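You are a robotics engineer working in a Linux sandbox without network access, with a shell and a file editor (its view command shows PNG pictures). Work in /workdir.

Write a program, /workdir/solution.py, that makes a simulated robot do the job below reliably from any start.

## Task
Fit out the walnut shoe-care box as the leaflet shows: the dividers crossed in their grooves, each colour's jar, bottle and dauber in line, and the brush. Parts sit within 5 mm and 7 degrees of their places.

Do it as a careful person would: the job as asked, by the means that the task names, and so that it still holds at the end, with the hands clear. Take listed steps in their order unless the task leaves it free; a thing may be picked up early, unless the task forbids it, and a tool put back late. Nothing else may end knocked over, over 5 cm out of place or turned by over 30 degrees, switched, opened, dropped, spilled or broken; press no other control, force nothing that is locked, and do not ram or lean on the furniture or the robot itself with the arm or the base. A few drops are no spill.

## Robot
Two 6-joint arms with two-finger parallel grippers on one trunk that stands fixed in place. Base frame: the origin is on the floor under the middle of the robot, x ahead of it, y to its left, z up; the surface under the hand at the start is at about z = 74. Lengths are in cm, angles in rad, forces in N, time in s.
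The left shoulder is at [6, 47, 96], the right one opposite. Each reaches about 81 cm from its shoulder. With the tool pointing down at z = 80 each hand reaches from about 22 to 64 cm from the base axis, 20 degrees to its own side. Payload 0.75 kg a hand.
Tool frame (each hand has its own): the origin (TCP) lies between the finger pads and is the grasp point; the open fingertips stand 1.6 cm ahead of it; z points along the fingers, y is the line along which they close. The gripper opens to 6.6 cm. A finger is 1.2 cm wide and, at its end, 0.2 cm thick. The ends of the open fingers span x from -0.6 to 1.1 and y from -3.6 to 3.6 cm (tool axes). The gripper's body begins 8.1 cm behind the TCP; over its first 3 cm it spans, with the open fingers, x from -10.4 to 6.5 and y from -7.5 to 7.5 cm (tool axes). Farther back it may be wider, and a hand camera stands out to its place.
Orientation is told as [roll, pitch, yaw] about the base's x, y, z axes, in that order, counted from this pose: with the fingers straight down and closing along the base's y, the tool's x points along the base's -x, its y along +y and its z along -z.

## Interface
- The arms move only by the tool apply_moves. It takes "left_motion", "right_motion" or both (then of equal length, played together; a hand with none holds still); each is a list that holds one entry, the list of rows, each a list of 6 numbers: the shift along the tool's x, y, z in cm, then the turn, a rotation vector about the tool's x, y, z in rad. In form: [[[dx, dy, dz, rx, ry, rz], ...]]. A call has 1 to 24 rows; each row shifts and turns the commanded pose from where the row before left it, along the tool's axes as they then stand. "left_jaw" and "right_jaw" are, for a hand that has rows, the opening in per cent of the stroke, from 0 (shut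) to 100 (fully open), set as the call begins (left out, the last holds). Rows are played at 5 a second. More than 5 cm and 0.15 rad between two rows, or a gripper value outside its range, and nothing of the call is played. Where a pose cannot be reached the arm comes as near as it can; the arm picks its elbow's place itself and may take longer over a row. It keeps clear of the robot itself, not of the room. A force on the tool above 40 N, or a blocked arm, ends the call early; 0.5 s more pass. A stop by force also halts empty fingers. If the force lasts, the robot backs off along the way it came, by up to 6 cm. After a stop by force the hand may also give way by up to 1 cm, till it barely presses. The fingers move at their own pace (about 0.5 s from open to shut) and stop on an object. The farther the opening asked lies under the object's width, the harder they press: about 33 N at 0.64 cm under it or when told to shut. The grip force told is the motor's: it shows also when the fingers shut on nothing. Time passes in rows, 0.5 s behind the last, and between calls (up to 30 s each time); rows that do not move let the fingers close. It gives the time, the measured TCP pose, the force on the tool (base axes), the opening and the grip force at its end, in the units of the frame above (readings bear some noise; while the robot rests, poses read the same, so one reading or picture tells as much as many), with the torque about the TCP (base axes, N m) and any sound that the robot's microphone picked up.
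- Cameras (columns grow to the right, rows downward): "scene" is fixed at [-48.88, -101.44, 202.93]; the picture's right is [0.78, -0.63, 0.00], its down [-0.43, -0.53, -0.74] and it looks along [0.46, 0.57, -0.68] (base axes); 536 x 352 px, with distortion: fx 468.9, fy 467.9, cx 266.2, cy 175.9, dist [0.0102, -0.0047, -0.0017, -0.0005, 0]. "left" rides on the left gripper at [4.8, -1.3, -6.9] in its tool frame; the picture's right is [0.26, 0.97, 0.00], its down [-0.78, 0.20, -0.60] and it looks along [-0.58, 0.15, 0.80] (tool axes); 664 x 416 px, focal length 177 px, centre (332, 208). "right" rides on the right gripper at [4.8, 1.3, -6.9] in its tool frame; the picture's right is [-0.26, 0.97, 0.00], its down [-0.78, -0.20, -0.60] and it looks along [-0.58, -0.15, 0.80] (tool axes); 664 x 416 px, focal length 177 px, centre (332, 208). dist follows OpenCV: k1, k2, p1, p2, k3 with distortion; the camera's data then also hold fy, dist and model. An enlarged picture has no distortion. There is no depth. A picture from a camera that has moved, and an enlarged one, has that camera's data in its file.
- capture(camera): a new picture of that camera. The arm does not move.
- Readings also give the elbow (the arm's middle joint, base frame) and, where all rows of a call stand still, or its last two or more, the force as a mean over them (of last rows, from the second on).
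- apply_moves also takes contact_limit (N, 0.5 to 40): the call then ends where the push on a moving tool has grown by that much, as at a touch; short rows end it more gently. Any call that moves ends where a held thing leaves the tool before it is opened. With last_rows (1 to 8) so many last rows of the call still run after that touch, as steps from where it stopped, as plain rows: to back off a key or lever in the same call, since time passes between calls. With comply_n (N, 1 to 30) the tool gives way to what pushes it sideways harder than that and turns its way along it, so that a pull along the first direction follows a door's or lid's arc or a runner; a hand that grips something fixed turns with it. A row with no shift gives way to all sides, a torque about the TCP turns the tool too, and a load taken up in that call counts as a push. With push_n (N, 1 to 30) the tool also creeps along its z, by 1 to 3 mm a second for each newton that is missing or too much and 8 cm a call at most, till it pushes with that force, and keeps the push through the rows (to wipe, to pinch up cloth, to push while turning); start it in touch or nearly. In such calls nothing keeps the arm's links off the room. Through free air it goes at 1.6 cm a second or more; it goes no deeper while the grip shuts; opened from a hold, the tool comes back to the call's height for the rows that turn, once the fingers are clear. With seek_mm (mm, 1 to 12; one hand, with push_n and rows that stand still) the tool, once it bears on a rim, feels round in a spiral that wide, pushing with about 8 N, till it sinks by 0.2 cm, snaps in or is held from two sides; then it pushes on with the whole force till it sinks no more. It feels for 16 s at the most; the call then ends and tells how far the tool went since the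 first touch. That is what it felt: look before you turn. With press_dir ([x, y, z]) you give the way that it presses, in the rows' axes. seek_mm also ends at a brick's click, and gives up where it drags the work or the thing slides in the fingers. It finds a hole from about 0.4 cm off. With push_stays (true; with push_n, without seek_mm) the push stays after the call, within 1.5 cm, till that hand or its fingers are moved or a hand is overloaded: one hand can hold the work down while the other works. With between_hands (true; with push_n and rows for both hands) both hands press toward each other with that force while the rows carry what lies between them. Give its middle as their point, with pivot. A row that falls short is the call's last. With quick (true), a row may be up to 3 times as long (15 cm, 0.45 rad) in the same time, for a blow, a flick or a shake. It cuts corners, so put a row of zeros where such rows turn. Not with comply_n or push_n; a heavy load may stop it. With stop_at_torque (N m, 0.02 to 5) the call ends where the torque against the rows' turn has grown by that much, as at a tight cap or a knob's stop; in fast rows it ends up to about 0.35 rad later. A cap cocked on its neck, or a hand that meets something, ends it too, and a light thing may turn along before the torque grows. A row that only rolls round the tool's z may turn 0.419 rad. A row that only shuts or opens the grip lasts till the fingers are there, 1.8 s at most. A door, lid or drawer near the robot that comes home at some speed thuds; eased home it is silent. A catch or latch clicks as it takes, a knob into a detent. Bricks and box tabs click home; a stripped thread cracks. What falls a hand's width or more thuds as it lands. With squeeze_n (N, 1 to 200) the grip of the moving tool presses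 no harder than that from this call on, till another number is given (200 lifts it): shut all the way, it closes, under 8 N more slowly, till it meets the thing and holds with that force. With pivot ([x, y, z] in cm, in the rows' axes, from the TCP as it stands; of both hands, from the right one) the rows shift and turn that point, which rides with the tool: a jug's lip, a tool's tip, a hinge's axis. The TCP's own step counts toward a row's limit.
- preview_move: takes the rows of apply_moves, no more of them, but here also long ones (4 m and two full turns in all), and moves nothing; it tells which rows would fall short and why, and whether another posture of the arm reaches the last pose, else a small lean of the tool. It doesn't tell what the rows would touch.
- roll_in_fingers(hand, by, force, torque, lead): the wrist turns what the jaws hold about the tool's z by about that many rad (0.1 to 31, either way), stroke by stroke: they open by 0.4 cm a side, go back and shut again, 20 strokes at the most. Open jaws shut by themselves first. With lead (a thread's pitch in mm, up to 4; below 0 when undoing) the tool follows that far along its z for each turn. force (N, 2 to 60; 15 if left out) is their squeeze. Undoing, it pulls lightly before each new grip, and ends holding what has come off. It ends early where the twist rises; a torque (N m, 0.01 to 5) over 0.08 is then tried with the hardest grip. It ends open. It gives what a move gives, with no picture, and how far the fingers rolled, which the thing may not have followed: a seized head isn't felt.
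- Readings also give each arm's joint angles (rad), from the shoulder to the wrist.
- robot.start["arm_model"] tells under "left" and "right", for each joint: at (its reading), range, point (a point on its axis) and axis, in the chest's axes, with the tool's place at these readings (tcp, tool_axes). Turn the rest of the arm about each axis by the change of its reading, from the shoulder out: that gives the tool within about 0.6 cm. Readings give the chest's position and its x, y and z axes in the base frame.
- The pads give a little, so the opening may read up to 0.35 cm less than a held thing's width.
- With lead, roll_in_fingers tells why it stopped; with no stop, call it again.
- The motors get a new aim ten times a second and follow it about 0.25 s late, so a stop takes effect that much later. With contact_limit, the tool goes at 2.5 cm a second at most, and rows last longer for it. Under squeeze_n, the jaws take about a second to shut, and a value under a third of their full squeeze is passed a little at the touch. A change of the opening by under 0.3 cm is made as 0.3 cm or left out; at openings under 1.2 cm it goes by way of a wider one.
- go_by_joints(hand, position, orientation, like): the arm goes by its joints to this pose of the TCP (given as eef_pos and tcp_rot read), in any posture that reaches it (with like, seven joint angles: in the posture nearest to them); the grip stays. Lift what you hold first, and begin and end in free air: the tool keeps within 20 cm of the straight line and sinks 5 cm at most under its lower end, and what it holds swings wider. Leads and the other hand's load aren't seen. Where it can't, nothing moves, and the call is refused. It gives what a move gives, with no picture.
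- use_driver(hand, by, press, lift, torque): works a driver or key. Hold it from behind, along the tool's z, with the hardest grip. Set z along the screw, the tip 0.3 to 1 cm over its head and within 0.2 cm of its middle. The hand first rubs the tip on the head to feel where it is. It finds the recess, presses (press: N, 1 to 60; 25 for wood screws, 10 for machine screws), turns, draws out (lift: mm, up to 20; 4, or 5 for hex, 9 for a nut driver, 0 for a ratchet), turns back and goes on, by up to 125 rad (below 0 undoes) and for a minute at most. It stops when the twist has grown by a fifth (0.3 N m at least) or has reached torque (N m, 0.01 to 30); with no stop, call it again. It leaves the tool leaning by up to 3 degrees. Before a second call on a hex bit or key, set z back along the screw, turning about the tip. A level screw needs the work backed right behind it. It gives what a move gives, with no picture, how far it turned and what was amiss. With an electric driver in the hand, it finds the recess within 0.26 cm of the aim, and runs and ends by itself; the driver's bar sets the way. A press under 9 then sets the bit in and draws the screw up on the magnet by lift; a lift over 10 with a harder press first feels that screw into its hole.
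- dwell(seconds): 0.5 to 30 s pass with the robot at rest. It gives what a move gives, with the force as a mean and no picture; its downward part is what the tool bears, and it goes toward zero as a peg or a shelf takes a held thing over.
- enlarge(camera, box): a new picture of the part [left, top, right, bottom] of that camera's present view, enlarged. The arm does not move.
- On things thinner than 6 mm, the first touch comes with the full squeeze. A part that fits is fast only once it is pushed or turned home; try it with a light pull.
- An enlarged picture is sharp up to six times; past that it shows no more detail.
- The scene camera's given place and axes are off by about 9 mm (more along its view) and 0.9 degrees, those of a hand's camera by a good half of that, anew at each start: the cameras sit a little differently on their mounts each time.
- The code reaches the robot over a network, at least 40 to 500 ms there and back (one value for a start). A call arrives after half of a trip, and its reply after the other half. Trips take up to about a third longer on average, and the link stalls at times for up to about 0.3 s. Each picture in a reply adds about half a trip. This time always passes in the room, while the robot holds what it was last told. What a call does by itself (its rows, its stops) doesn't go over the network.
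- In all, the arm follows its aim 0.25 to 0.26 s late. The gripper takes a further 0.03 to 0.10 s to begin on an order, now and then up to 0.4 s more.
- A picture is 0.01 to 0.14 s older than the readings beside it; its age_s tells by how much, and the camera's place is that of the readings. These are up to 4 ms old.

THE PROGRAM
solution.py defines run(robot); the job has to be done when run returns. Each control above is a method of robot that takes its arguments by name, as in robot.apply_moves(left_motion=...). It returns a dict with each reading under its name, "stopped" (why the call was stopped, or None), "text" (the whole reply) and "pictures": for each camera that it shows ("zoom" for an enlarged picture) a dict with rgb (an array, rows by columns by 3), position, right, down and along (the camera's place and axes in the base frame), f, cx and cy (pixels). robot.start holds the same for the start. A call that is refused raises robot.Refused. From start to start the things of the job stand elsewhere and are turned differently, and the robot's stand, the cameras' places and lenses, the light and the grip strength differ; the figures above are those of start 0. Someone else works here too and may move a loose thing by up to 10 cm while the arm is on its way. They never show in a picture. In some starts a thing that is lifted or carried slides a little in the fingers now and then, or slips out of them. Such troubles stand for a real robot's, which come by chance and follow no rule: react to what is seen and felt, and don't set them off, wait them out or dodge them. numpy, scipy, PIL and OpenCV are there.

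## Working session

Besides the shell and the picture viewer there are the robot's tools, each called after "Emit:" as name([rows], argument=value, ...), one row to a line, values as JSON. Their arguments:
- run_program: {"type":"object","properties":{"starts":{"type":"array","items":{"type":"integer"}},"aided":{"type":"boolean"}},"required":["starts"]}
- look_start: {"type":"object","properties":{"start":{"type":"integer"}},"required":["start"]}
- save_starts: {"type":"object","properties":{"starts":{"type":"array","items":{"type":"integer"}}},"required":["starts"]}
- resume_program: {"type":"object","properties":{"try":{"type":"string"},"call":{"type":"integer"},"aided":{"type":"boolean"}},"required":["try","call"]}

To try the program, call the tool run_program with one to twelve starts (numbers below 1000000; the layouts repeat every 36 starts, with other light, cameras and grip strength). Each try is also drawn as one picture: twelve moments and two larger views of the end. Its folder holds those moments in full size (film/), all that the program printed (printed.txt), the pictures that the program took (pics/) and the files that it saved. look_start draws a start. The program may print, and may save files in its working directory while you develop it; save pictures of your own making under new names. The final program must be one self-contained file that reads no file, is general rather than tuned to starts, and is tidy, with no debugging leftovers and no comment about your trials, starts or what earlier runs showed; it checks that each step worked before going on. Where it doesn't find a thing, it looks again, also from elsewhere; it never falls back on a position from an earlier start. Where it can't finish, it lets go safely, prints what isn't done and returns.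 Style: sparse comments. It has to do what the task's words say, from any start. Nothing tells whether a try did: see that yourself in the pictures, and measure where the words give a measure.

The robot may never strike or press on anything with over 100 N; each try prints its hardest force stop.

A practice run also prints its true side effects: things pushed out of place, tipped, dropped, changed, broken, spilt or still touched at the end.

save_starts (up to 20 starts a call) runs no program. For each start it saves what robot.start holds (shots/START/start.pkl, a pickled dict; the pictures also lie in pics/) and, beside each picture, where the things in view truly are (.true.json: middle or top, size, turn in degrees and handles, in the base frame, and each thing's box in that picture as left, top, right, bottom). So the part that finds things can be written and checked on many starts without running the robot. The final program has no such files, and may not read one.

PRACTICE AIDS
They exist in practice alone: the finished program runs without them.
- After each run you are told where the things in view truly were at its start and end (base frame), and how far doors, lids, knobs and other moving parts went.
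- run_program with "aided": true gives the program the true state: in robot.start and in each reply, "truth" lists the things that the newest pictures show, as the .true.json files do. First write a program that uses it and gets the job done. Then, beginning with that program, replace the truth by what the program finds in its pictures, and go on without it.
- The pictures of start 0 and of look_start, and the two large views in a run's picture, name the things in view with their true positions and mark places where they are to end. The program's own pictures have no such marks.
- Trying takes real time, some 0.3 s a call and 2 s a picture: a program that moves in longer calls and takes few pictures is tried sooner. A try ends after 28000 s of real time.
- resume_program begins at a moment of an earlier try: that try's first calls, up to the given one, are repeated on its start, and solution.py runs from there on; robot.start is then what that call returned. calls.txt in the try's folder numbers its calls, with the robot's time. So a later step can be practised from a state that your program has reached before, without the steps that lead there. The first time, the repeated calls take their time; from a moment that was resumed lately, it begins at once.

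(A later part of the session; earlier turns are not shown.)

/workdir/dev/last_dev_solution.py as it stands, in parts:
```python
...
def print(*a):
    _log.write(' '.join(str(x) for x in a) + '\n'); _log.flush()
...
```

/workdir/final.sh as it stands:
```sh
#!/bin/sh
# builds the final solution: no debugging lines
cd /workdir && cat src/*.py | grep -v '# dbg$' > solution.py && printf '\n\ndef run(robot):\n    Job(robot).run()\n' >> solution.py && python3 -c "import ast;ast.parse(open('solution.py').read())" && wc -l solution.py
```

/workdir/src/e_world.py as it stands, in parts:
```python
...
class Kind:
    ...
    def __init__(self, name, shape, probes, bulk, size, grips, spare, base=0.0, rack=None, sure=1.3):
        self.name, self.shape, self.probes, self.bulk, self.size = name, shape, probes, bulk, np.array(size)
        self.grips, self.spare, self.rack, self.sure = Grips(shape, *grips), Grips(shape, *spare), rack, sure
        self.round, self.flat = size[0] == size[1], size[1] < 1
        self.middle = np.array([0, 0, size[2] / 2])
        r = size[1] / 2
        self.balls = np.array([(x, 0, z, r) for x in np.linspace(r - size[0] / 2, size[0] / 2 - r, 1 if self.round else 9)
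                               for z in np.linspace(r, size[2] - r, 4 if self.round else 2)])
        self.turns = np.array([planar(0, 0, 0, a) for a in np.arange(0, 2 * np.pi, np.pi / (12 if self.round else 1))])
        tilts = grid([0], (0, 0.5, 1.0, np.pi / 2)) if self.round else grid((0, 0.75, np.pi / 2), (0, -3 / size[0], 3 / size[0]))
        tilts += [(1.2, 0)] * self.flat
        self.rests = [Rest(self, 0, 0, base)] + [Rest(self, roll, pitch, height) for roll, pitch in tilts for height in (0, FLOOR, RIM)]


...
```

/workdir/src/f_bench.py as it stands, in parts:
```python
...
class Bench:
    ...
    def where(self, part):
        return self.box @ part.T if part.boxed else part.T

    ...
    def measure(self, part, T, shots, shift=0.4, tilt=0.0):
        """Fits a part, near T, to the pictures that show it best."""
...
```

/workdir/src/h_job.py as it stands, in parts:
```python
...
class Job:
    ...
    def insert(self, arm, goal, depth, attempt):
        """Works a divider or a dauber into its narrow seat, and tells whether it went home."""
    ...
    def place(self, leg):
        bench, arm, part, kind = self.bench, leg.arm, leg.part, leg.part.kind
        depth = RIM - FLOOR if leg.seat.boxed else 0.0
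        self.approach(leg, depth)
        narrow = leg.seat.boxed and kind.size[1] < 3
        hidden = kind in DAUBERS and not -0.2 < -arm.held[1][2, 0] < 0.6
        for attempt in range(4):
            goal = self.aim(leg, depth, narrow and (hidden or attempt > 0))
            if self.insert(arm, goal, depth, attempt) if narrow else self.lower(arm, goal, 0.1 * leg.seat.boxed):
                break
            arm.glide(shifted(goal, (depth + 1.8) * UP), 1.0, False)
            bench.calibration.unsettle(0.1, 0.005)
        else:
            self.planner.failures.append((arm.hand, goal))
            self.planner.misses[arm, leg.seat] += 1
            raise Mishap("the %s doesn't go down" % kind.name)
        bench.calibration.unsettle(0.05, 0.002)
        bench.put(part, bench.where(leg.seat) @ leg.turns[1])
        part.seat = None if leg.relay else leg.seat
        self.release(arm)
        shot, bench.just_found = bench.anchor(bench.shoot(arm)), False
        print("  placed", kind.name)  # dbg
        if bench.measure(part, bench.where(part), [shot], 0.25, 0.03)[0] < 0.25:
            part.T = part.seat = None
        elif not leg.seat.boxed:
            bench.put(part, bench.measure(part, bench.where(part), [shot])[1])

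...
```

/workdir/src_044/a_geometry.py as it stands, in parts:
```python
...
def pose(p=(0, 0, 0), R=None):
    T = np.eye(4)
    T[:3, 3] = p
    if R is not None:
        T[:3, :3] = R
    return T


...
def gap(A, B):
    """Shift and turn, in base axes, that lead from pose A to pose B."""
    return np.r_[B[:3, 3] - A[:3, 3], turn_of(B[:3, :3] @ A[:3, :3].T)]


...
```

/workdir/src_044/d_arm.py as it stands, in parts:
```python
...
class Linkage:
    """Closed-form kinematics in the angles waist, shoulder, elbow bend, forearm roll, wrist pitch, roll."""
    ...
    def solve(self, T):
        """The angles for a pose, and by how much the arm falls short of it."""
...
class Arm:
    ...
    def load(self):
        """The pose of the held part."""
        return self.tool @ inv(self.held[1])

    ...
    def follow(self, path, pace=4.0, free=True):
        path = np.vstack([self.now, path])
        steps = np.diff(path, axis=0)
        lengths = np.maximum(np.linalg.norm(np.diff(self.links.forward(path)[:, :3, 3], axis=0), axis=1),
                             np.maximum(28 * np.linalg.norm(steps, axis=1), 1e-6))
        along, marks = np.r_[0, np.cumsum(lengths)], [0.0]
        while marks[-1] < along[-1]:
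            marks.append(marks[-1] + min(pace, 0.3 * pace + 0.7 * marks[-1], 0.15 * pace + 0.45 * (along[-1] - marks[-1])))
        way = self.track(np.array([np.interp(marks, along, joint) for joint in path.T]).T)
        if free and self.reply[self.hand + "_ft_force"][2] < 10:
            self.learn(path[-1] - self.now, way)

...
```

View /workdir/runs/047_start2319/film.png

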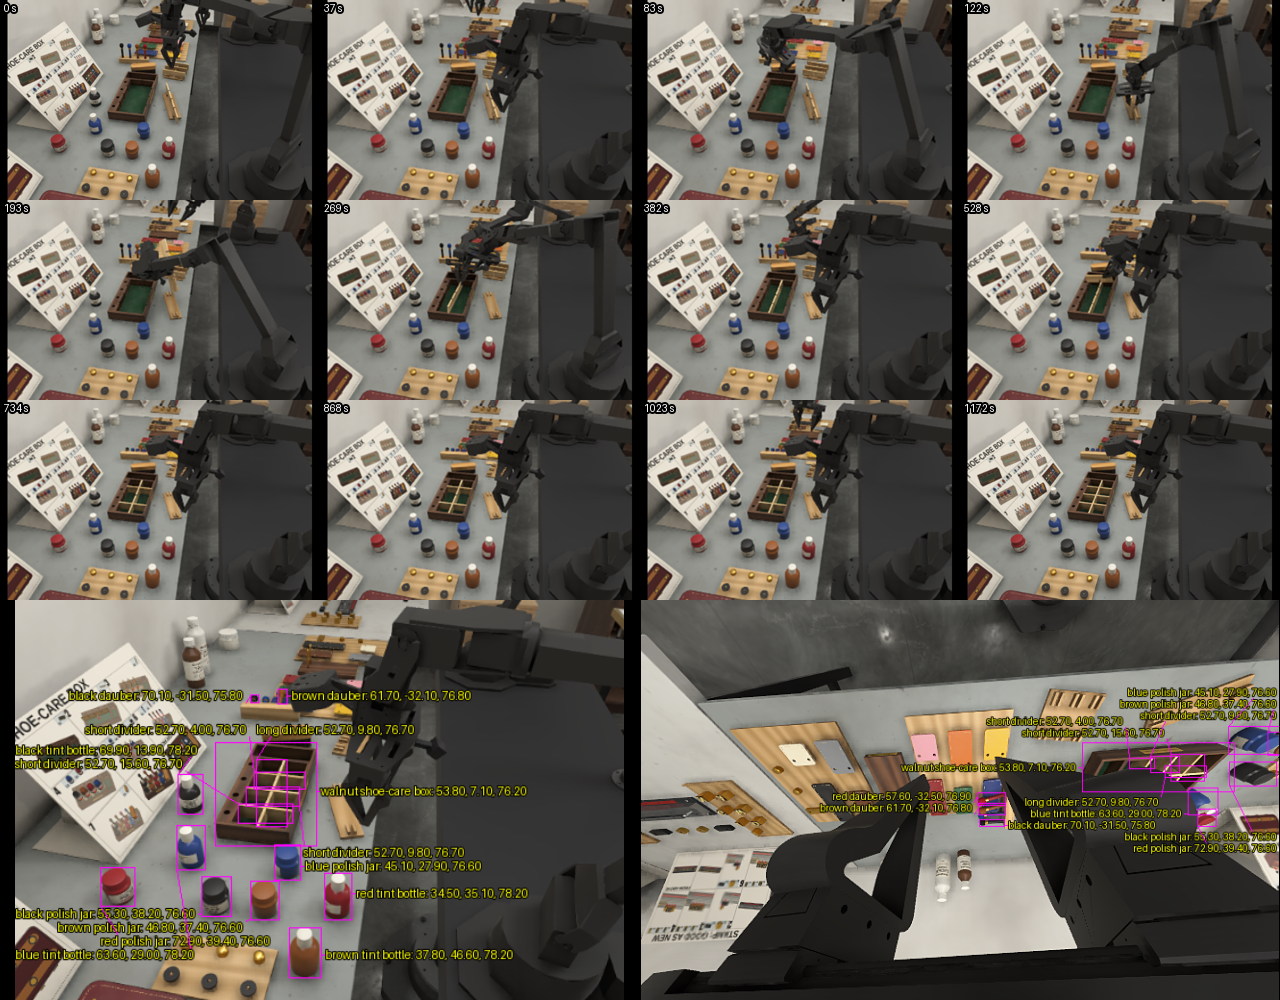

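```bash
cd /workdir && python3 - <<'EOF'
import pickle
R=pickle.load(open('runs/047_start2319/rec.pkl','rb')); k=0
for i,(n,a,r) in enumerate(R['calls']):
    if n=='capture':
        k+=1
        if 45<=k<=75: print(i+1,k,[(t['name'][:9],t['centre'],t['tilt']) for t in r.get('truth',[]) if 'red dauber' in t['name'] or ('short' in t['name'] and t['centre'][1]<-5)])
    elif 183<i+1<201: print('   ',i+1,r['right_eef_pos'],r['right_tcp_rot'],r['right_ft_force'],r['right_opening'])
EOF
grep -v "box fit" runs/047_start2319/log.txt | sed -n 260,300p | cut -c1-160 | grep -v "work\|hover\|   down\|   held"
```

```text
170 45 [('short div', [39.3, -12.8, 76.5], 0), ('short div', [38.9, -17.0, 76.5], 0), ('short div', [38.4, -21.2, 76.5], 0), ('red daube', [56.8, -24.8, 79.8], 0)]
172 46 [('short div', [39.3, -12.8, 76.5], 0), ('short div', [38.9, -17.0, 76.5], 0), ('short div', [38.4, -21.2, 76.5], 0), ('red daube', [56.8, -24.8, 79.8], 0)]
176 47 [('short div', [39.3, -12.8, 76.5], 0), ('short div', [38.9, -17.0, 76.5], 0), ('short div', [38.4, -21.2, 76.5], 0), ('red daube', [56.8, -24.8, 79.8], 0)]
183 48 [('short div', [39.3, -12.6, 76.5], 0), ('short div', [38.8, -16.8, 76.5], 0), ('short div', [38.5, -20.9, 81.0], 0), ('red daube', [56.8, -24.8, 79.8], 0)]
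    184 [42.63, -25.09, 83.1] [-0.349, -0.772, 3.074] [0.3, 0.5, -2.0] 0.48
    185 [42.58, -25.25, 83.08] [0.505, -0.703, 1.873] [1.4, 1.1, -1.6] 0.48
    186 [42.67, -25.49, 83.09] [0.836, -0.147, 1.121] [2.4, 0.7, -1.1] 0.48
    187 [43.04, -25.32, 84.29] [0.745, 0.422, 0.531] [0.1, 0.3, 8.2] 0.48
    188 [43.15, -25.21, 84.77] [0.145, 0.843, -0.461] [4.1, 3.3, 9.5] 0.59
    189 [42.97, -25.97, 84.14] [-0.665, 0.565, -1.613] [-0.6, 0.3, 0.4] 0.48
    190 [42.78, -26.12, 83.79] [-0.852, -0.047, -2.263] [0.7, 0.5, 1.2] 0.48
    191 [42.61, -27.58, 82.3] [-0.766, -0.571, -2.779] [1.6, -0.3, 1.0] 0.48
    192 [42.67, -27.86, 82.24] [-0.796, -0.558, -2.763] [0.1, 0.7, 0.3] 0.48
    193 [42.62, -27.92, 82.24] [-0.805, -0.558, -2.76] [0.4, -0.5, 0.0] 6.59
    194 [42.52, -27.96, 82.18] [-0.808, -0.56, -2.758] [-2.3, -0.6, 1.0] 0.0
    195 [42.51, -27.97, 82.16] [-0.808, -0.56, -2.758] [-1.4, 0.1, 1.4] 1.01
    196 [42.0, -27.83, 84.42] [-0.81, -0.56, -2.768] [3.7, 0.9, -1.9] 1.01
    197 [41.68, -27.74, 86.41] [-0.811, -0.555, -2.775] [4.5, 1.1, -2.2] 6.57
    198 [42.45, -25.37, 90.98] [-0.319, 0.403, -1.059] [0.9, 0.8, -2.0] 6.57
    199 [44.04, -22.99, 97.66] [0.037, 0.155, 0.572] [0.8, -0.2, -1.9] 6.57
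200 49 [('short div', [38.5, -13.7, 76.5], 8), ('short div', [37.8, -17.8, 76.5], 8), ('short div', [39.6, -25.0, 74.8], 72), ('red daube', [57.6, -32.5, 76.9], 78)]
202 50 [('short div', [38.5, -13.7, 76.5], 8), ('short div', [37.8, -17.8, 76.5], 8), ('short div', [39.6, -25.0, 74.8], 72), ('red daube', [57.6, -32.5, 76.9], 78)]
204 51 [('short div', [38.5, -13.7, 76.5], 8), ('short div', [37.8, -17.8, 76.5], 8), ('short div', [39.6, -25.0, 74.8], 72), ('red daube', [57.6, -32.5, 76.9], 78)]
207 52 [('short div', [38.5, -13.7, 76.5], 8), ('short div', [37.8, -17.8, 76.5], 8), ('short div', [39.6, -25.0, 74.8], 72), ('red daube', [57.6, -32.5, 76.9], 78)]
210 53 [('short div', [38.5, -13.7, 76.5], 8), ('short div', [37.8, -17.8, 76.5], 8), ('short div', [39.6, -25.0, 74.8], 72), ('red daube', [57.6, -32.5, 76.9], 78)]
212 54 [('short div', [38.5, -13.7, 76.5], 8), ('short div', [37.8, -17.8, 76.5], 8), ('short div', [39.6, -25.0, 74.8], 72), ('red daube', [57.6, -32.5, 76.9], 78)]
219 55 [('short div', [38.4, -14.0, 76.5], 0), ('short div', [37.7, -18.3, 80.5], 0), ('short div', [39.7, -26.7, 74.3], 90), ('red daube', [57.6, -32.5, 76.9], 78)]
223 56 [('short div', [38.4, -14.0, 76.5], 0), ('short div', [39.7, -26.7, 74.3], 90), ('red daube', [57.6, -32.5, 76.9], 78)]
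231 57 [('short div', [38.4, -14.0, 76.5], 0), ('short div', [39.7, -26.7, 74.3], 90), ('red daube', [57.6, -32.5, 76.9], 78)]
232 58 [('short div', [38.4, -14.0, 76.5], 0), ('short div', [39.7, -26.7, 74.3], 90), ('red daube', [57.6, -32.5, 76.9], 78)]
236 59 [('short div', [38.4, -14.0, 76.5], 0), ('short div', [39.7, -26.7, 74.3], 90), ('red daube', [57.6, -32.5, 76.9], 78)]
237 60 [('short div', [38.4, -14.0, 76.5], 0), ('short div', [39.7, -26.7, 74.3], 90), ('red daube', [57.6, -32.5, 76.9], 78)]
246 61 [('short div', [38.4, -14.0, 76.5], 0), ('short div', [39.7, -26.7, 74.3], 90), ('red daube', [57.6, -32.5, 76.9], 78)]
249 62 [('short div', [38.4, -14.0, 76.5], 0), ('short div', [39.7, -26.7, 74.3], 90), ('red daube', [57.6, -32.5, 76.9], 78)]
255 63 [('short div', [38.3, -14.2, 80.7], 0), ('short div', [39.7, -26.7, 74.3], 90), ('red daube', [57.6, -32.5, 76.9], 78)]
260 64 [('short div', [39.7, -26.7, 74.3], 90), ('red daube', [57.6, -32.5, 76.9], 78)]
266 65 [('short div', [39.7, -26.7, 74.3], 90), ('red daube', [57.6, -32.5, 76.9], 78)]
269 66 [('short div', [39.7, -26.7, 74.3], 90), ('red daube', [57.6, -32.5, 76.9], 78)]
278 67 [('short div', [39.7, -26.7, 74.3], 90), ('red daube', [57.6, -32.5, 76.9], 78)]
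282 68 [('short div', [39.7, -26.7, 74.3], 90), ('red daube', [57.6, -32.5, 76.9], 78)]
293 69 [('short div', [39.7, -26.7, 74.3], 90), ('red daube', [57.6, -32.5, 76.9], 78)]
296 70 [('short div', [39.7, -26.7, 74.3], 90), ('red daube', [57.6, -32.5, 76.9], 78)]
306 71 [('short div', [39.7, -26.7, 74.3], 90), ('red daube', [57.6, -32.5, 76.9], 78)]
316 72 [('short div', [39.7, -26.7, 74.3], 90), ('red daube', [57.6, -32.5, 76.9], 78)]
318 73 [('short div', [39.7, -26.7, 74.3], 90), ('red daube', [57.6, -32.5, 76.9], 78)]
320 74 [('short div', [39.7, -26.7, 74.3], 90), ('red daube', [57.6, -32.5, 76.9], 78)]
322 75 [('short div', [39.7, -26.7, 74.3], 90), ('red daube', [57.6, -32.5, 76.9], 78)]
   [call 449 picture 124]
   find short divider 31 1.27 0 [ 39.2  -26.86  74.29   0.    -1.    -0.  ]
   [call 451 picture 125]
  pick short divider right score 0.74 off [ 0.02  0.04 -0.07 -0.    0.01  0.  ] lean 10 cost 14.7  spare
   opening 3.3 [ 0.115  0.043 -0.009  0.002 -0.     0.   ]
   [call 458 picture 126]
   lifted [0.65, 0.65] 142 [ 0.053  0.042 -0.004  0.002  0.003 -0.012]
   [call 461 picture 127]
   [call 464 picture 128]
  take short divider left score 0.78 off [-0.17 -0.12  0.09  0.    0.   -0.  ] cost 13.9
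   [call 466 picture 129]
  take short divider left score 0.64 off [-0.03 -0.05 -0.05  0.01  0.   -0.  ] cost 13.9
   opening 0.48 [-0.008 -0.062  0.025 -0.001  0.004 -0.002]
   [call 473 picture 130]
   [call 476 picture 131]
   [call 487 picture 132]
  placed short divider
   [call 489 picture 133]
   [call 491 picture 134]
  inspect short divider 0.59 [0.012 0.004]
  inspect short divider 0.64 [0.037 0.002]
  inspect short divider 0.72 [0.05  0.007]
Not in place: black jar, brown jar, red jar, blue jar, black bottle, brown bottle, red bottle, blue bottle, black dauber, brown dauber, red dauber, blue dauber,
```

```bash
cd /workdir && ./final.sh && cat > dev/t62.py <<'EOF'
import pickle,glob,sys,numpy as np
sys.path.insert(0,'/workdir'); import solution as S
from scipy.spatial.transform import Rotation
first=True; out=[]
for d in sorted(glob.glob('/workdir/runs/04[0-4]_start*')):
    try: R=pickle.load(open(d+'/rec.pkl','rb'))
    except Exception: continue
    st=R['start']
    for h in S.HANDS:
        L=S.Linkage(st['arm_model'][h],S.pose(st['chest position'],np.array(st['chest axes']).T))
        if first: print(h,L.low.round(2),L.high.round(2))
        T=np.array([S.pose(r[h+'_eef_pos'],Rotation.from_euler('xyz',r[h+'_tcp_rot']).as_matrix()@S.DOWN_TOOL) for n,k,r in R['calls'] if h+'_eef_pos' in r])
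        c=L.solve(T)[0]
        out.append((np.abs(c[:,5]).max().round(3),np.abs(c[:,3]).max().round(2),c[:,4].min().round(2),d.split('/')[-1],h))
    first=False
out.sort(reverse=True)
for o in out[:14]: print(*o)
print(len(out), max(o[1] for o in out), min(o[2] for o in out))
EOF
python3 dev/t62.py
```

```text
2062 solution.py
left [-3.05 -3.19 -0.16 -3.05 -1.83 -3.06] [ 3.05 -0.15  2.91  3.05  2.2   3.05]
right [-3.05 -3.19 -0.16 -3.05 -1.83 -3.05] [ 3.05 -0.15  2.91  3.05  2.2   3.06]
3.012 0.97 0.44 040_start2143 right
3.0 1.0 0.47 044_start2231 right
2.997 1.0 0.47 041_start2015 right
2.996 2.14 0.29 041_start2102 left
2.996 1.24 0.47 040_start2062 right
2.994 0.8 0.53 043_start2216 right
2.992 1.17 0.5 043_start2218 right
2.992 1.0 0.64 040_start2062 left
2.991 1.23 0.46 041_start2062 right
2.989 1.19 0.56 041_start2062 left
2.989 1.14 0.57 044_start2224 right
2.986 1.01 0.45 043_start2215 right
2.969 1.14 0.37 044_start2222 right
2.969 1.11 0.35 043_start2211 right
108 2.14 0.23
```

```bash
cd /workdir && python3 - <<'EOF'
def sub(p,a,b):
    s=open(p).read(); assert s.count(a)==1,a
    open(p,'w').write(s.replace(a,b))
sub('src/e_world.py',"        tilts += [(1.2, 0)] * self.flat\n","")
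sub('src/d_arm.py',"        path = np.vstack([self.now, path])\n","        path = np.unwrap(np.vstack([self.now, path]), axis=0)\n")
sub('src/h_job.py','''        print("  placed", kind.name)  # dbg
''','''        print("  placed", kind.name, gap(bench.where(part), bench.measure(part, bench.where(part), [shot], 0.25, 0.03)[1]).round(2))  # dbg
''')
EOF
./build.sh dev/hook.py dev/main_exp.py
```

```text
(no output)
```

Emit:
run_program(starts=[2340,2341,2342,2343,2344,2345,2346,2347,2348,2349,2350,2351], aided=true)

```text
start 2340: the program ran to its end; ended at 1023 s after 537 calls; force stops 0; side effects: none; picture: runs/048_start2340/film.png
truly, at the start (base frame, cm): walnut shoe-care box middle [43.0, -8.0, 76.2], turned -90.0 degrees; long divider middle [25.8, -10.9, 76.5], turned -94.0 degrees; short divider middle [28.1, -32.3, 76.5], turned -3.0 degrees; short divider middle [27.9, -36.5, 76.5], turned -3.0 degrees; short divider middle [27.6, -40.7, 76.5], turned -3.0 degrees; black polish jar middle [56.8, -21.6, 76.6], turned 23.0 degrees; black tint bottle middle [25.5, 10.1, 78.2], turned 83.0 degrees; black dauber middle [54.5, -39.0, 79.8], turned -81.0 degrees; brown polish jar middle [30.6, 20.2, 76.6], turned 4.0 degrees; brown tint bottle middle [53.9, 16.7, 78.2], turned 4.0 degrees; brown dauber middle [46.2, -40.2, 79.8], turned -81.0 degrees; red polish jar middle [58.2, 5.3, 76.6], turned 99.0 degrees; red tint bottle middle [27.1, 31.8, 78.2], turned -30.0 degrees; red dauber middle [42.1, -40.9, 79.8], turned -81.0 degrees; blue polish jar middle [42.8, 13.6, 76.6], turned 11.0 degrees; blue tint bottle middle [37.3, 22.5, 78.2], turned -10.0 degrees
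truly, at the end (base frame, cm): walnut shoe-care box middle [43.0, -8.1, 76.2], turned -90.0 degrees; long divider middle [41.9, -5.4, 76.7], turned 90.0 degrees; short divider middle [41.9, -11.2, 76.7], turned 0.0 degrees; short divider middle [41.9, -5.4, 76.7], turned -180.0 degrees; short divider middle [41.9, 0.5, 76.7], turned 0.0 degrees; black polish jar middle [39.1, 3.5, 77.6], turned 68.0 degrees; black tint bottle middle [44.8, 3.4, 79.2], turned 53.0 degrees; black dauber middle [49.2, 3.3, 80.2], turned -5.0 degrees; brown polish jar middle [39.2, -2.7, 77.6], turned -85.0 degrees; brown tint bottle middle [45.0, -2.6, 79.2], turned -26.0 degrees; brown dauber middle [49.1, -2.4, 80.2], turned -6.0 degrees; red polish jar middle [39.0, -8.3, 77.6], turned 84.0 degrees; red tint bottle middle [44.9, -8.4, 79.2], turned -179.0 degrees; red dauber middle [49.2, -8.3, 80.2], turned -20.0 degrees; blue polish jar middle [39.2, -14.3, 77.6], turned -108.0 degrees; blue tint bottle middle [44.8, -14.2, 79.2], turned -159.0 degrees

start 2341: the program ran to its end; ended at 1074 s after 521 calls; force stops 0; side effects: none; picture: runs/048_start2341/film.png
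truly, at the start (base frame, cm): walnut shoe-care box middle [42.5, -3.6, 76.2], turned -82.0 degrees; long divider middle [26.3, -1.4, 76.5], turned -86.0 degrees; short divider middle [31.1, -25.8, 76.5], turned 11.0 degrees; short divider middle [31.9, -29.9, 76.5], turned 11.0 degrees; short divider middle [32.7, -34.0, 76.5], turned 11.0 degrees; black polish jar middle [42.1, 17.6, 76.6], turned -109.0 degrees; black tint bottle middle [31.1, 25.7, 78.2], turned 136.0 degrees; black dauber middle [56.8, -31.3, 79.8], turned -72.0 degrees; brown polish jar middle [26.9, 15.7, 76.6], turned 118.0 degrees; brown tint bottle middle [66.6, 21.1, 78.2], turned 167.0 degrees; brown dauber middle [48.8, -33.9, 79.8], turned -72.0 degrees; red polish jar middle [56.8, 5.2, 76.6], turned -18.0 degrees; red tint bottle middle [25.2, 33.7, 78.2], turned 83.0 degrees; red dauber middle [44.8, -35.2, 79.8], turned -72.0 degrees; blue polish jar middle [51.7, 25.7, 76.6], turned -166.0 degrees; blue tint bottle middle [40.8, 28.8, 78.2], turned 119.0 degrees
truly, at the end (base frame, cm): walnut shoe-care box middle [42.4, -3.8, 76.2], turned -82.0 degrees; long divider middle [40.9, -1.2, 76.7], turned -82.0 degrees; short divider middle [41.7, -7.0, 76.7], turned 8.0 degrees; short divider middle [40.9, -1.3, 76.7], turned -172.0 degrees; short divider middle [40.1, 4.5, 76.7], turned -172.0 degrees; black polish jar middle [36.9, 6.9, 77.6], turned -116.0 degrees; black tint bottle middle [42.5, 7.8, 79.2], turned 128.0 degrees; black dauber middle [47.0, 8.4, 80.2], turned -136.0 degrees; brown polish jar middle [37.7, 1.1, 77.6], turned 96.0 degrees; brown tint bottle middle [43.6, 2.0, 79.2], turned 160.0 degrees; brown dauber middle [47.8, 2.7, 80.2], turned 57.0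 degrees; red polish jar middle [38.4, -4.4, 77.6], turned -42.0 degrees; red tint bottle middle [44.2, -3.7, 79.2], turned -59.0 degrees; red dauber middle [48.6, -3.0, 80.2], turned -5.0 degrees; blue polish jar middle [39.3, -10.3, 77.6], turned 67.0 degrees; blue tint bottle middle [45.3, -9.6, 79.2], turned -40.0 degrees

start 2342: the program ran to its end; ended at 922 s after 492 calls; force stops 0; side effects: none; picture: runs/048_start2342/film.png
truly, at the start (base frame, cm): walnut shoe-care box middle [43.7, -3.3, 76.2], turned -90.0 degrees; long divider middle [27.1, -9.9, 76.5], turned -77.0 degrees; short divider middle [29.0, -26.2, 76.5], turned 11.0 degrees; short divider middle [29.8, -30.3, 76.5], turned 11.0 degrees; short divider middle [30.6, -34.4, 76.5], turned 11.0 degrees; black polish jar middle [56.1, 5.8, 76.6], turned 167.0 degrees; black tint bottle middle [27.1, 26.4, 78.2], turned -138.0 degrees; black dauber middle [54.2, -31.9, 79.8], turned -77.0 degrees; brown polish jar middle [27.6, 16.0, 76.6], turned -70.0 degrees; brown tint bottle middle [53.7, 27.0, 78.2], turned -90.0 degrees; brown dauber middle [46.1, -33.9, 79.8], turned -77.0 degrees; red polish jar middle [55.8, 19.1, 76.6], turned -69.0 degrees; red tint bottle middle [28.3, 37.6, 78.2], turned -85.0 degrees; red dauber middle [42.0, -34.8, 79.8], turned -77.0 degrees; blue polish jar middle [37.5, 18.1, 76.6], turned -69.0 degrees; blue tint bottle middle [45.0, 26.9, 78.2], turned 148.0 degrees
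truly, at the end (base frame, cm): walnut shoe-care box middle [43.7, -3.2, 76.2], turned -90.0 degrees; long divider middle [42.6, -0.5, 76.7], turned -90.0 degrees; short divider middle [42.6, -6.3, 76.7], turned 0.0 degrees; short divider middle [42.5, -0.5, 76.7], turned -180.0 degrees; short divider middle [42.6, 5.4, 76.7], turned -180.0 degrees; black polish jar middle [39.7, 8.1, 77.6], turned 122.0 degrees; black tint bottle middle [45.6, 8.1, 79.2], turned -73.0 degrees; black dauber middle [49.9, 8.2, 80.2], turned -136.0 degrees; brown polish jar middle [39.7, 2.3, 77.6], turned -25.0 degrees; brown tint bottle middle [45.8, 2.2, 79.2], turned -104.0 degrees; brown dauber middle [50.1, 2.7, 80.2], turned -136.0 degrees; red polish jar middle [39.9, -3.6, 77.6], turned -98.0 degrees; red tint bottle middle [45.5, -3.3, 79.2], turned 4.0 degrees; red dauber middle [49.8, -3.4, 80.2], turned 0.0 degrees; blue polish jar middle [39.8, -9.2, 77.6], turned 37.0 degrees; blue tint bottle middle [45.7, -9.2, 79.2], turned -121.0 degrees

start 2343: the program ran to its end; ended at 916 s after 496 calls; force stops 0; side effects: none; picture: runs/048_start2343/film.png
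truly, at the start (base frame, cm): walnut shoe-care box middle [51.3, -3.5, 76.2], turned -94.0 degrees; long divider middle [34.4, -1.5, 76.5], turned -74.0 degrees; short divider middle [35.2, -27.1, 76.5], turned -2.0 degrees; short divider middle [35.0, -31.3, 76.5], turned -2.0 degrees; short divider middle [34.8, -35.5, 76.5], turned -2.0 degrees; black polish jar middle [63.9, 27.4, 76.6], turned -67.0 degrees; black tint bottle middle [39.3, 30.8, 78.2], turned 71.0 degrees; black dauber middle [58.1, -32.1, 79.8], turned -87.0 degrees; brown polish jar middle [31.1, 39.5, 76.6], turned 3.0 degrees; brown tint bottle middle [56.0, 25.0, 78.2], turned -87.0 degrees; brown dauber middle [49.7, -32.5, 79.8], turned -87.0 degrees; red polish jar middle [55.8, 17.8, 76.6], turned -90.0 degrees; red tint bottle middle [32.3, 19.4, 78.2], turned -157.0 degrees; red dauber middle [45.5, -32.7, 79.8], turned -87.0 degrees; blue polish jar middle [45.1, 18.1, 76.6], turned -40.0 degrees; blue tint bottle middle [46.9, 26.1, 78.2], turned -84.0 degrees
truly, at the end (base frame, cm): walnut shoe-care box middle [51.1, -3.6, 76.2], turned -93.0 degrees; long divider middle [50.2, -0.8, 76.7], turned -93.0 degrees; short divider middle [49.8, -6.6, 76.7], turned -3.0 degrees; short divider middle [50.2, -0.7, 76.7], turned -3.0 degrees; short divider middle [50.5, 5.0, 76.7], turned 176.0 degrees; black polish jar middle [48.1, 7.9, 77.6], turned -101.0 degrees; black tint bottle middle [53.5, 7.9, 79.2], turned 127.0 degrees; black dauber middle [58.1, 7.5, 80.2], turned -135.0 degrees; brown polish jar middle [47.5, 2.4, 77.6], turned 89.0 degrees; brown tint bottle middle [53.5, 1.9, 79.2], turned -76.0 degrees; brown dauber middle [57.8, 1.8, 80.2], turned 45.0 degrees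; red polish jar middle [47.1, -3.4, 77.6], turned -154.0 degrees; red tint bottle middle [52.9, -3.9, 79.2], turned -26.0 degrees; red dauber middle [57.3, -4.1, 80.2], turned 179.0 degrees; blue polish jar middle [47.0, -9.4, 77.6], turned -148.0 degrees; blue tint bottle middle [52.7, -9.8, 79.2], turned 2.0 degrees

start 2344: the program ran to its end; ended at 1020 s after 524 calls; force stops 0; side effects: none; picture: runs/048_start2344/film.png
truly, at the start (base frame, cm): walnut shoe-care box middle [44.2, -5.4, 76.2], turned -90.0 degrees; long divider middle [26.7, -4.9, 76.5], turned -97.0 degrees; short divider middle [28.0, -23.7, 76.5], turned -3.0 degrees; short divider middle [27.8, -27.9, 76.5], turned -3.0 degrees; short divider middle [27.6, -32.0, 76.5], turned -3.0 degrees; black polish jar middle [56.7, 4.5, 76.6], turned 119.0 degrees; black tint bottle middle [47.4, 23.8, 78.2], turned 92.0 degrees; black dauber middle [53.3, -26.9, 79.8], turned -88.0 degrees; brown polish jar middle [25.6, 18.1, 76.6], turned -12.0 degrees; brown tint bottle middle [47.2, 14.7, 78.2], turned -76.0 degrees; brown dauber middle [44.9, -27.3, 79.8], turned -88.0 degrees; red polish jar middle [55.0, 15.4, 76.6], turned -33.0 degrees; red tint bottle middle [30.2, 30.4, 78.2], turned -2.0 degrees; red dauber middle [40.7, -27.4, 79.8], turned -88.0 degrees; blue polish jar middle [36.6, 16.2, 76.6], turned -62.0 degrees; blue tint bottle middle [56.2, 24.4, 78.2], turned -21.0 degrees
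truly, at the end (base frame, cm): walnut shoe-care box middle [44.1, -5.5, 76.2], turned -90.0 degrees; long divider middle [43.0, -2.7, 76.7], turned -90.0 degrees; short divider middle [43.0, -8.6, 76.7], turned 0.0 degrees; short divider middle [43.0, -2.8, 76.7], turned -180.0 degrees; short divider middle [43.0, 3.0, 76.7], turned -180.0 degrees; black polish jar middle [40.3, 5.7, 77.6], turned 60.0 degrees; black tint bottle middle [46.0, 5.8, 79.2], turned 74.0 degrees; black dauber middle [50.4, 6.1, 80.2], turned -132.0 degrees; brown polish jar middle [40.0, 0.1, 77.6], turned 63.0 degrees; brown tint bottle middle [46.1, 0.1, 79.2], turned -49.0 degrees; brown dauber middle [50.4, 0.2, 80.2], turned 48.0 degrees; red polish jar middle [40.2, -5.6, 77.6], turned -109.0 degrees; red tint bottle middle [45.9, -5.7, 79.2], turned 89.0 degrees; red dauber middle [50.2, -5.6, 80.2], turned -103.0 degrees; blue polish jar middle [40.1, -11.4, 77.6], turned 44.0 degrees; blue tint bottle middle [46.2, -11.7, 79.2], turned 35.0 degrees

start 2345: the program ran to its end; ended at 1144 s after 528 calls; force stops 0; side effects: none; picture: runs/048_start2345/film.png
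truly, at the start (base frame, cm): walnut shoe-care box middle [48.3, -8.7, 76.2], turned 96.0 degrees; long divider middle [26.7, -7.3, 76.5], turned -89.0 degrees; short divider middle [29.5, -30.1, 76.5], turned -13.0 degrees; short divider middle [28.5, -34.2, 76.5], turned -13.0 degrees; short divider middle [27.6, -38.3, 76.5], turned -13.0 degrees; black polish jar middle [38.7, 15.4, 76.6], turned -133.0 degrees; black tint bottle middle [39.6, 23.9, 78.2], turned 46.0 degrees; black dauber middle [55.6, -40.0, 79.8], turned -92.0 degrees; brown polish jar middle [34.5, 5.8, 76.6], turned -83.0 degrees; brown tint bottle middle [47.5, 25.9, 78.2], turned -108.0 degrees; brown dauber middle [47.2, -39.8, 79.8], turned -92.0 degrees; red polish jar middle [58.6, 11.7, 76.6], turned -100.0 degrees; red tint bottle middle [56.7, 29.4, 78.2], turned 78.0 degrees; red dauber middle [43.0, -39.7, 79.8], turned -92.0 degrees; blue polish jar middle [58.4, 22.0, 76.6], turned 171.0 degrees; blue tint bottle middle [26.5, 25.6, 78.2], turned 40.0 degrees
truly, at the end (base frame, cm): walnut shoe-care box middle [48.3, -8.7, 76.2], turned 96.0 degrees; long divider middle [49.6, -11.4, 76.7], turned -84.0 degrees; short divider middle [50.2, -17.1, 76.7], turned 6.0 degrees; short divider middle [49.7, -11.4, 76.7], turned -175.0 degrees; short divider middle [49.1, -5.5, 76.7], turned -174.0 degrees; black polish jar middle [53.5, -19.6, 77.6], turned 112.0 degrees; black tint bottle middle [47.7, -20.4, 79.2], turned -9.0 degrees; black dauber middle [43.2, -20.7, 80.2], turned -71.0 degrees; brown polish jar middle [53.0, -13.8, 77.6], turned -92.0 degrees; brown tint bottle middle [47.1, -14.7, 79.2], turned 122.0 degrees; brown dauber middle [42.6, -14.9, 80.2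], turned -56.0 degrees; red polish jar middle [51.9, -7.9, 77.6], turned -169.0 degrees; red tint bottle middle [46.6, -8.8, 79.2], turned -36.0 degrees; red dauber middle [42.1, -9.1, 80.2], turned -56.0 degrees; blue polish jar middle [51.7, -2.5, 77.6], turned 101.0 degrees; blue tint bottle middle [45.9, -3.0, 79.2], turned -60.0 degrees

start 2346: the program ran to its end; ended at 1254 s after 576 calls; force stops 0; side effects: none; picture: runs/048_start2346/film.png
truly, at the start (base frame, cm): walnut shoe-care box middle [52.4, 1.3, 76.2], turned -89.0 degrees; long divider middle [36.6, -0.2, 76.5], turned -105.0 degrees; short divider middle [39.0, -18.4, 76.5], turned -5.0 degrees; short divider middle [38.7, -22.6, 76.5], turned -5.0 degrees; short divider middle [38.3, -26.8, 76.5], turned -5.0 degrees; black polish jar middle [55.9, 23.3, 76.6], turned -120.0 degrees; black tint bottle middle [45.4, 34.1, 78.2], turned -127.0 degrees; black dauber middle [63.0, -28.7, 79.8], turned -100.0 degrees; brown polish jar middle [35.2, 25.6, 76.6], turned -97.0 degrees; brown tint bottle middle [67.1, 11.8, 78.2], turned -172.0 degrees; brown dauber middle [54.8, -27.3, 79.8], turned -100.0 degrees; red polish jar middle [65.1, 34.8, 76.6], turned 49.0 degrees; red tint bottle middle [64.0, 22.9, 78.2], turned -175.0 degrees; red dauber middle [50.6, -26.6, 79.8], turned -100.0 degrees; blue polish jar middle [47.3, 23.3, 76.6], turned -53.0 degrees; blue tint bottle middle [67.6, -7.9, 78.2], turned -101.0 degrees
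truly, at the end (base frame, cm): walnut shoe-care box middle [52.2, 1.2, 76.2], turned -89.0 degrees; long divider middle [51.1, 3.9, 76.7], turned -89.0 degrees; short divider middle [51.2, -1.8, 76.7], turned -179.0 degrees; short divider middle [51.1, 4.0, 76.7], turned 1.0 degrees; short divider middle [50.9, 9.7, 76.7], turned -179.0 degrees; black polish jar middle [47.9, 12.5, 77.6], turned -134.0 degrees; black tint bottle middle [53.7, 12.7, 79.2], turned -111.0 degrees; black dauber middle [58.2, 12.8, 80.2], turned 171.0 degrees; brown polish jar middle [48.2, 6.7, 77.6], turned -35.0 degrees; brown tint bottle middle [54.0, 6.8, 79.2], turned 145.0 degrees; brown dauber middle [58.3, 7.0, 80.2], turned -53.0 degrees; red polish jar middle [48.4, 1.0, 77.6], turned 35.0 degrees; red tint bottle middle [54.2, 0.9, 79.2], turned -173.0 degrees; red dauber middle [58.5, 1.2, 80.2], turned 5.0 degrees; blue polish jar middle [48.6, -4.9, 77.6], turned 39.0 degrees; blue tint bottle middle [54.4, -4.4, 79.2], turned -59.0 degrees

start 2347: the program ran to its end; ended at 926 s after 457 calls; force stops 0; side effects: none; picture: runs/048_start2347/film.png
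truly, at the start (base frame, cm): walnut shoe-care box middle [49.5, -2.4, 76.2], turned -87.0 degrees; long divider middle [33.4, -6.3, 76.5], turned -102.0 degrees; short divider middle [38.9, -23.7, 76.5], turned -21.0 degrees; short divider middle [37.4, -27.7, 76.5], turned -21.0 degrees; short divider middle [35.9, -31.6, 76.5], turned -21.0 degrees; black polish jar middle [52.4, 20.3, 76.6], turned -84.0 degrees; black tint bottle middle [41.1, 30.1, 78.2], turned 111.0 degrees; black dauber middle [61.1, -35.0, 79.8], turned -88.0 degrees; brown polish jar middle [30.8, 13.5, 76.6], turned -79.0 degrees; brown tint bottle middle [51.5, 30.2, 78.2], turned 159.0 degrees; brown dauber middle [52.7, -35.3, 79.8], turned -88.0 degrees; red polish jar middle [62.9, -5.3, 76.6], turned 168.0 degrees; red tint bottle middle [62.6, 20.5, 78.2], turned 61.0 degrees; red dauber middle [48.5, -35.5, 79.8], turned -88.0 degrees; blue polish jar middle [44.8, 18.3, 76.6], turned -48.0 degrees; blue tint bottle middle [32.1, 25.1, 78.2], turned 96.0 degrees
truly, at the end (base frame, cm): walnut shoe-care box middle [49.5, -2.2, 76.2], turned -87.0 degrees; long divider middle [48.3, 0.4, 76.7], turned -87.0 degrees; short divider middle [48.5, -5.4, 76.7], turned 3.0 degrees; short divider middle [48.2, 0.5, 76.7], turned 3.0 degrees; short divider middle [48.0, 6.3, 76.7], turned 3.0 degrees; black polish jar middle [45.0, 8.9, 77.6], turned -97.0 degrees; black tint bottle middle [50.6, 9.4, 79.2], turned 53.0 degrees; black dauber middle [55.0, 9.5, 80.2], turned -145.0 degrees; brown polish jar middle [45.4, 3.0, 77.6], turned -122.0 degrees; brown tint bottle middle [51.0, 3.4, 79.2], turned 101.0 degrees; brown dauber middle [55.4, 3.8, 80.2], turned 35.0 degrees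; red polish jar middle [45.7, -2.4, 77.6], turned -115.0 degrees; red tint bottle middle [51.2, -2.2, 79.2], turned 19.0 degrees; red dauber middle [55.6, -2.1, 80.2], turned 50.0 degrees; blue polish jar middle [45.8, -8.5, 77.6], turned 179.0 degrees; blue tint bottle middle [51.6, -8.1, 79.2], turned -52.0 degrees

start 2348: the program ran to its end; ended at 976 s after 523 calls; force stops 0; side effects: none; picture: runs/048_start2348/film.png
truly, at the start (base frame, cm): walnut shoe-care box middle [48.4, 1.7, 76.2], turned -109.0 degrees; long divider middle [30.1, -2.1, 76.5], turned -73.0 degrees; short divider middle [32.9, -19.2, 76.5], turned 3.0 degrees; short divider middle [33.1, -23.4, 76.5], turned 3.0 degrees; short divider middle [33.3, -27.6, 76.5], turned 3.0 degrees; black polish jar middle [45.5, 26.1, 76.6], turned 83.0 degrees; black tint bottle middle [37.6, 32.4, 78.2], turned 92.0 degrees; black dauber middle [58.3, -26.5, 79.8], turned -80.0 degrees; brown polish jar middle [25.2, 18.3, 76.6], turned -113.0 degrees; brown tint bottle middle [67.9, 29.0, 78.2], turned -145.0 degrees; brown dauber middle [50.0, -28.0, 79.8], turned -80.0 degrees; red polish jar middle [56.9, 23.1, 76.6], turned -7.0 degrees; red tint bottle middle [37.7, 24.5, 78.2], turned -75.0 degrees; red dauber middle [45.8, -28.7, 79.8], turned -80.0 degrees; blue polish jar middle [26.2, 38.8, 76.6], turned 63.0 degrees; blue tint bottle middle [46.1, 35.5, 78.2], turned -168.0 degrees
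truly, at the end (base frame, cm): walnut shoe-care box middle [48.4, 1.7, 76.2], turned -109.0 degrees; long divider middle [48.3, 4.7, 76.7], turned -109.0 degrees; short divider middle [46.4, -0.8, 76.7], turned 162.0 degrees; short divider middle [50.1, 10.2, 76.7], turned 161.0 degrees; short divider middle [48.3, 4.7, 76.7], turned 161.0 degrees; black polish jar middle [48.3, 13.8, 77.6], turned 64.0 degrees; black tint bottle middle [53.8, 12.0, 79.2], turned 28.0 degrees; black dauber middle [58.0, 10.7, 80.2], turned -9.0 degrees; brown polish jar middle [46.6, 8.0, 77.6], turned -163.0 degrees; brown tint bottle middle [51.9, 6.5, 79.2], turned -149.0 degrees; brown dauber middle [56.1, 5.0, 80.2], turned 21.0 degrees; red polish jar middle [44.6, 2.8, 77.6], turned -26.0 degrees; red tint bottle middle [50.1, 1.0, 79.2], turned -139.0 degrees; red dauber middle [54.3, -0.4, 80.2], turned -174.0 degrees; blue polish jar middle [42.8, -2.8, 77.6], turned -106.0 degrees; blue tint bottle middle [48.3, -4.6, 79.2], turned 53.0 degrees

start 2349: the program ran to its end; ended at 842 s after 466 calls; force stops 0; side effects: none; picture: runs/048_start2349/film.png
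truly, at the start (base frame, cm): walnut shoe-care box middle [40.5, -13.6, 76.2], turned -90.0 degrees; long divider middle [27.3, -15.9, 76.5], turned -88.0 degrees; short divider middle [31.2, -33.6, 76.5], turned -2.0 degrees; short divider middle [31.1, -37.8, 76.5], turned -2.0 degrees; short divider middle [31.0, -42.0, 76.5], turned -2.0 degrees; black polish jar middle [51.5, 11.8, 76.6], turned -26.0 degrees; black tint bottle middle [30.9, 9.4, 78.2], turned -177.0 degrees; black dauber middle [53.2, -40.8, 79.8], turned -86.0 degrees; brown polish jar middle [43.9, 8.9, 76.6], turned 167.0 degrees; brown tint bottle middle [55.2, 4.4, 78.2], turned 80.0 degrees; brown dauber middle [44.9, -41.4, 79.8], turned -86.0 degrees; red polish jar middle [62.5, 20.5, 76.6], turned -49.0 degrees; red tint bottle middle [25.1, 20.9, 78.2], turned 14.0 degrees; red dauber middle [40.7, -41.7, 79.8], turned -86.0 degrees; blue polish jar middle [55.0, -3.9, 76.6], turned -162.0 degrees; blue tint bottle middle [39.4, 17.7, 78.2], turned 36.0 degrees
truly, at the end (base frame, cm): walnut shoe-care box middle [40.5, -13.6, 76.2], turned -90.0 degrees; long divider middle [39.5, -10.8, 76.7], turned -90.0 degrees; short divider middle [39.4, -16.7, 76.7], turned 0.0 degrees; short divider middle [39.4, -10.9, 76.7], turned 0.0 degrees; short divider middle [39.4, -5.1, 76.7], turned 0.0 degrees; black polish jar middle [36.6, -2.2, 77.6], turned -40.0 degrees; black tint bottle middle [42.3, -2.2, 79.2], turned 154.0 degrees; black dauber middle [46.6, -2.1, 80.2], turned -39.0 degrees; brown polish jar middle [36.7, -8.2, 77.6], turned 107.0 degrees; brown tint bottle middle [42.5, -8.2, 79.2], turned 80.0 degrees; brown dauber middle [46.8, -8.0, 80.2], turned -54.0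 degrees; red polish jar middle [36.8, -14.0, 77.6], turned -123.0 degrees; red tint bottle middle [42.4, -13.8, 79.2], turned 134.0 degrees; red dauber middle [46.7, -13.7, 80.2], turned -54.0 degrees; blue polish jar middle [36.6, -19.6, 77.6], turned -74.0 degrees; blue tint bottle middle [42.4, -19.5, 79.2], turned -113.0 degrees

start 2350: the program ran to its end; ended at 1016 s after 539 calls; force stops 0; side effects: none; picture: runs/048_start2350/film.png
truly, at the start (base frame, cm): walnut shoe-care box middle [52.7, -11.5, 76.2], turned -90.0 degrees; long divider middle [39.1, -15.8, 76.5], turned -82.0 degrees; short divider middle [39.2, -33.8, 76.5], turned 16.0 degrees; short divider middle [40.4, -37.9, 76.5], turned 16.0 degrees; short divider middle [41.6, -41.9, 76.5], turned 16.0 degrees; black polish jar middle [66.1, -20.2, 76.6], turned 80.0 degrees; black tint bottle middle [44.9, 14.5, 78.2], turned -58.0 degrees; black dauber middle [65.8, -44.2, 79.8], turned -90.0 degrees; brown polish jar middle [36.6, 9.8, 76.6], turned 14.0 degrees; brown tint bottle middle [64.8, 2.0, 78.2], turned 97.0 degrees; brown dauber middle [57.4, -44.3, 79.8], turned -90.0 degrees; red polish jar middle [67.4, -12.4, 76.6], turned -92.0 degrees; red tint bottle middle [37.8, 27.4, 78.2], turned 169.0 degrees; red dauber middle [53.2, -44.3, 79.8], turned -90.0 degrees; blue polish jar middle [71.3, 20.4, 76.6], turned -64.0 degrees; blue tint bottle middle [53.2, 13.6, 78.2], turned 41.0 degrees
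truly, at the end (base frame, cm): walnut shoe-care box middle [52.6, -11.6, 76.2], turned -90.0 degrees; long divider middle [51.5, -8.8, 76.7], turned -90.0 degrees; short divider middle [51.5, -8.8, 76.7], turned 0.0 degrees; short divider middle [51.5, -3.0, 76.7], turned -180.0 degrees; short divider middle [51.5, -14.6, 76.7], turned 0.0 degrees; black polish jar middle [48.7, -0.1, 77.6], turned 95.0 degrees; black tint bottle middle [54.4, -0.3, 79.2], turned 32.0 degrees; black dauber middle [58.9, -0.2, 80.2], turned -138.0 degrees; brown polish jar middle [48.6, -5.8, 77.6], turned 14.0 degrees; brown tint bottle middle [54.6, -6.2, 79.2], turned 112.0 degrees; brown dauber middle [58.8, -5.9, 80.2], turned -134.0 degrees; red polish jar middle [48.5, -11.7, 77.6], turned -2.0 degrees; red tint bottle middle [54.3, -11.6, 79.2], turned 112.0 degrees; red dauber middle [58.8, -11.6, 80.2], turned -105.0 degrees; blue polish jar middle [48.8, -17.4, 77.6], turned 166.0 degrees; blue tint bottle middle [54.4, -17.2, 79.2], turned 71.0 degrees

start 2351: the program ran to its end; ended at 1147 s after 565 calls; force stops 0; side effects: none; picture: runs/048_start2351/film.png
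truly, at the start (base frame, cm): walnut shoe-care box middle [47.1, 5.4, 76.2], turned -92.0 degrees; long divider middle [31.2, 3.3, 76.5], turned -98.0 degrees; short divider middle [35.6, -16.8, 76.5], turned 2.0 degrees; short divider middle [35.7, -21.0, 76.5], turned 2.0 degrees; short divider middle [35.8, -25.2, 76.5], turned 2.0 degrees; black polish jar middle [59.4, 32.0, 76.6], turned -62.0 degrees; black tint bottle middle [35.1, 35.9, 78.2], turned 72.0 degrees; black dauber middle [59.6, -23.4, 79.8], turned -94.0 degrees; brown polish jar middle [32.5, 47.0, 76.6], turned -132.0 degrees; brown tint bottle middle [59.7, 42.6, 78.2], turned 159.0 degrees; brown dauber middle [51.2, -22.8, 79.8], turned -94.0 degrees; red polish jar middle [62.6, 1.1, 76.6], turned -69.0 degrees; red tint bottle middle [31.5, 27.0, 78.2], turned -136.0 degrees; red dauber middle [47.0, -22.5, 79.8], turned -94.0 degrees; blue polish jar middle [49.9, 27.8, 76.6], turned -75.0 degrees; blue tint bottle middle [48.4, 38.2, 78.2], turned 134.0 degrees
truly, at the end (base frame, cm): walnut shoe-care box middle [47.1, 5.3, 76.2], turned -92.0 degrees; long divider middle [46.1, 8.1, 76.7], turned -92.0 degrees; short divider middle [45.9, 2.3, 76.7], turned 178.0 degrees; short divider middle [46.4, 13.9, 76.7], turned 178.0 degrees; short divider middle [46.1, 8.1, 76.7], turned 178.0 degrees; black polish jar middle [43.8, 16.8, 77.6], turned -80.0 degrees; black tint bottle middle [49.4, 16.7, 79.2], turned 54.0 degrees; black dauber middle [53.7, 16.5, 80.2], turned 8.0 degrees; brown polish jar middle [43.4, 11.1, 77.6], turned -179.0 degrees; brown tint bottle middle [49.3, 10.9, 79.2], turned 108.0 degrees; brown dauber middle [53.6, 10.8, 80.2], turned -37.0 degrees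; red polish jar middle [43.2, 5.2, 77.6], turned 4.0 degrees; red tint bottle middle [48.9, 5.1, 79.2], turned 144.0 degrees; red dauber middle [53.3, 4.9, 80.2], turned 26.0 degrees; blue polish jar middle [43.2, -0.7, 77.6], turned -138.0 degrees; blue tint bottle middle [48.8, -0.7, 79.2], turned 41.0 degrees
```

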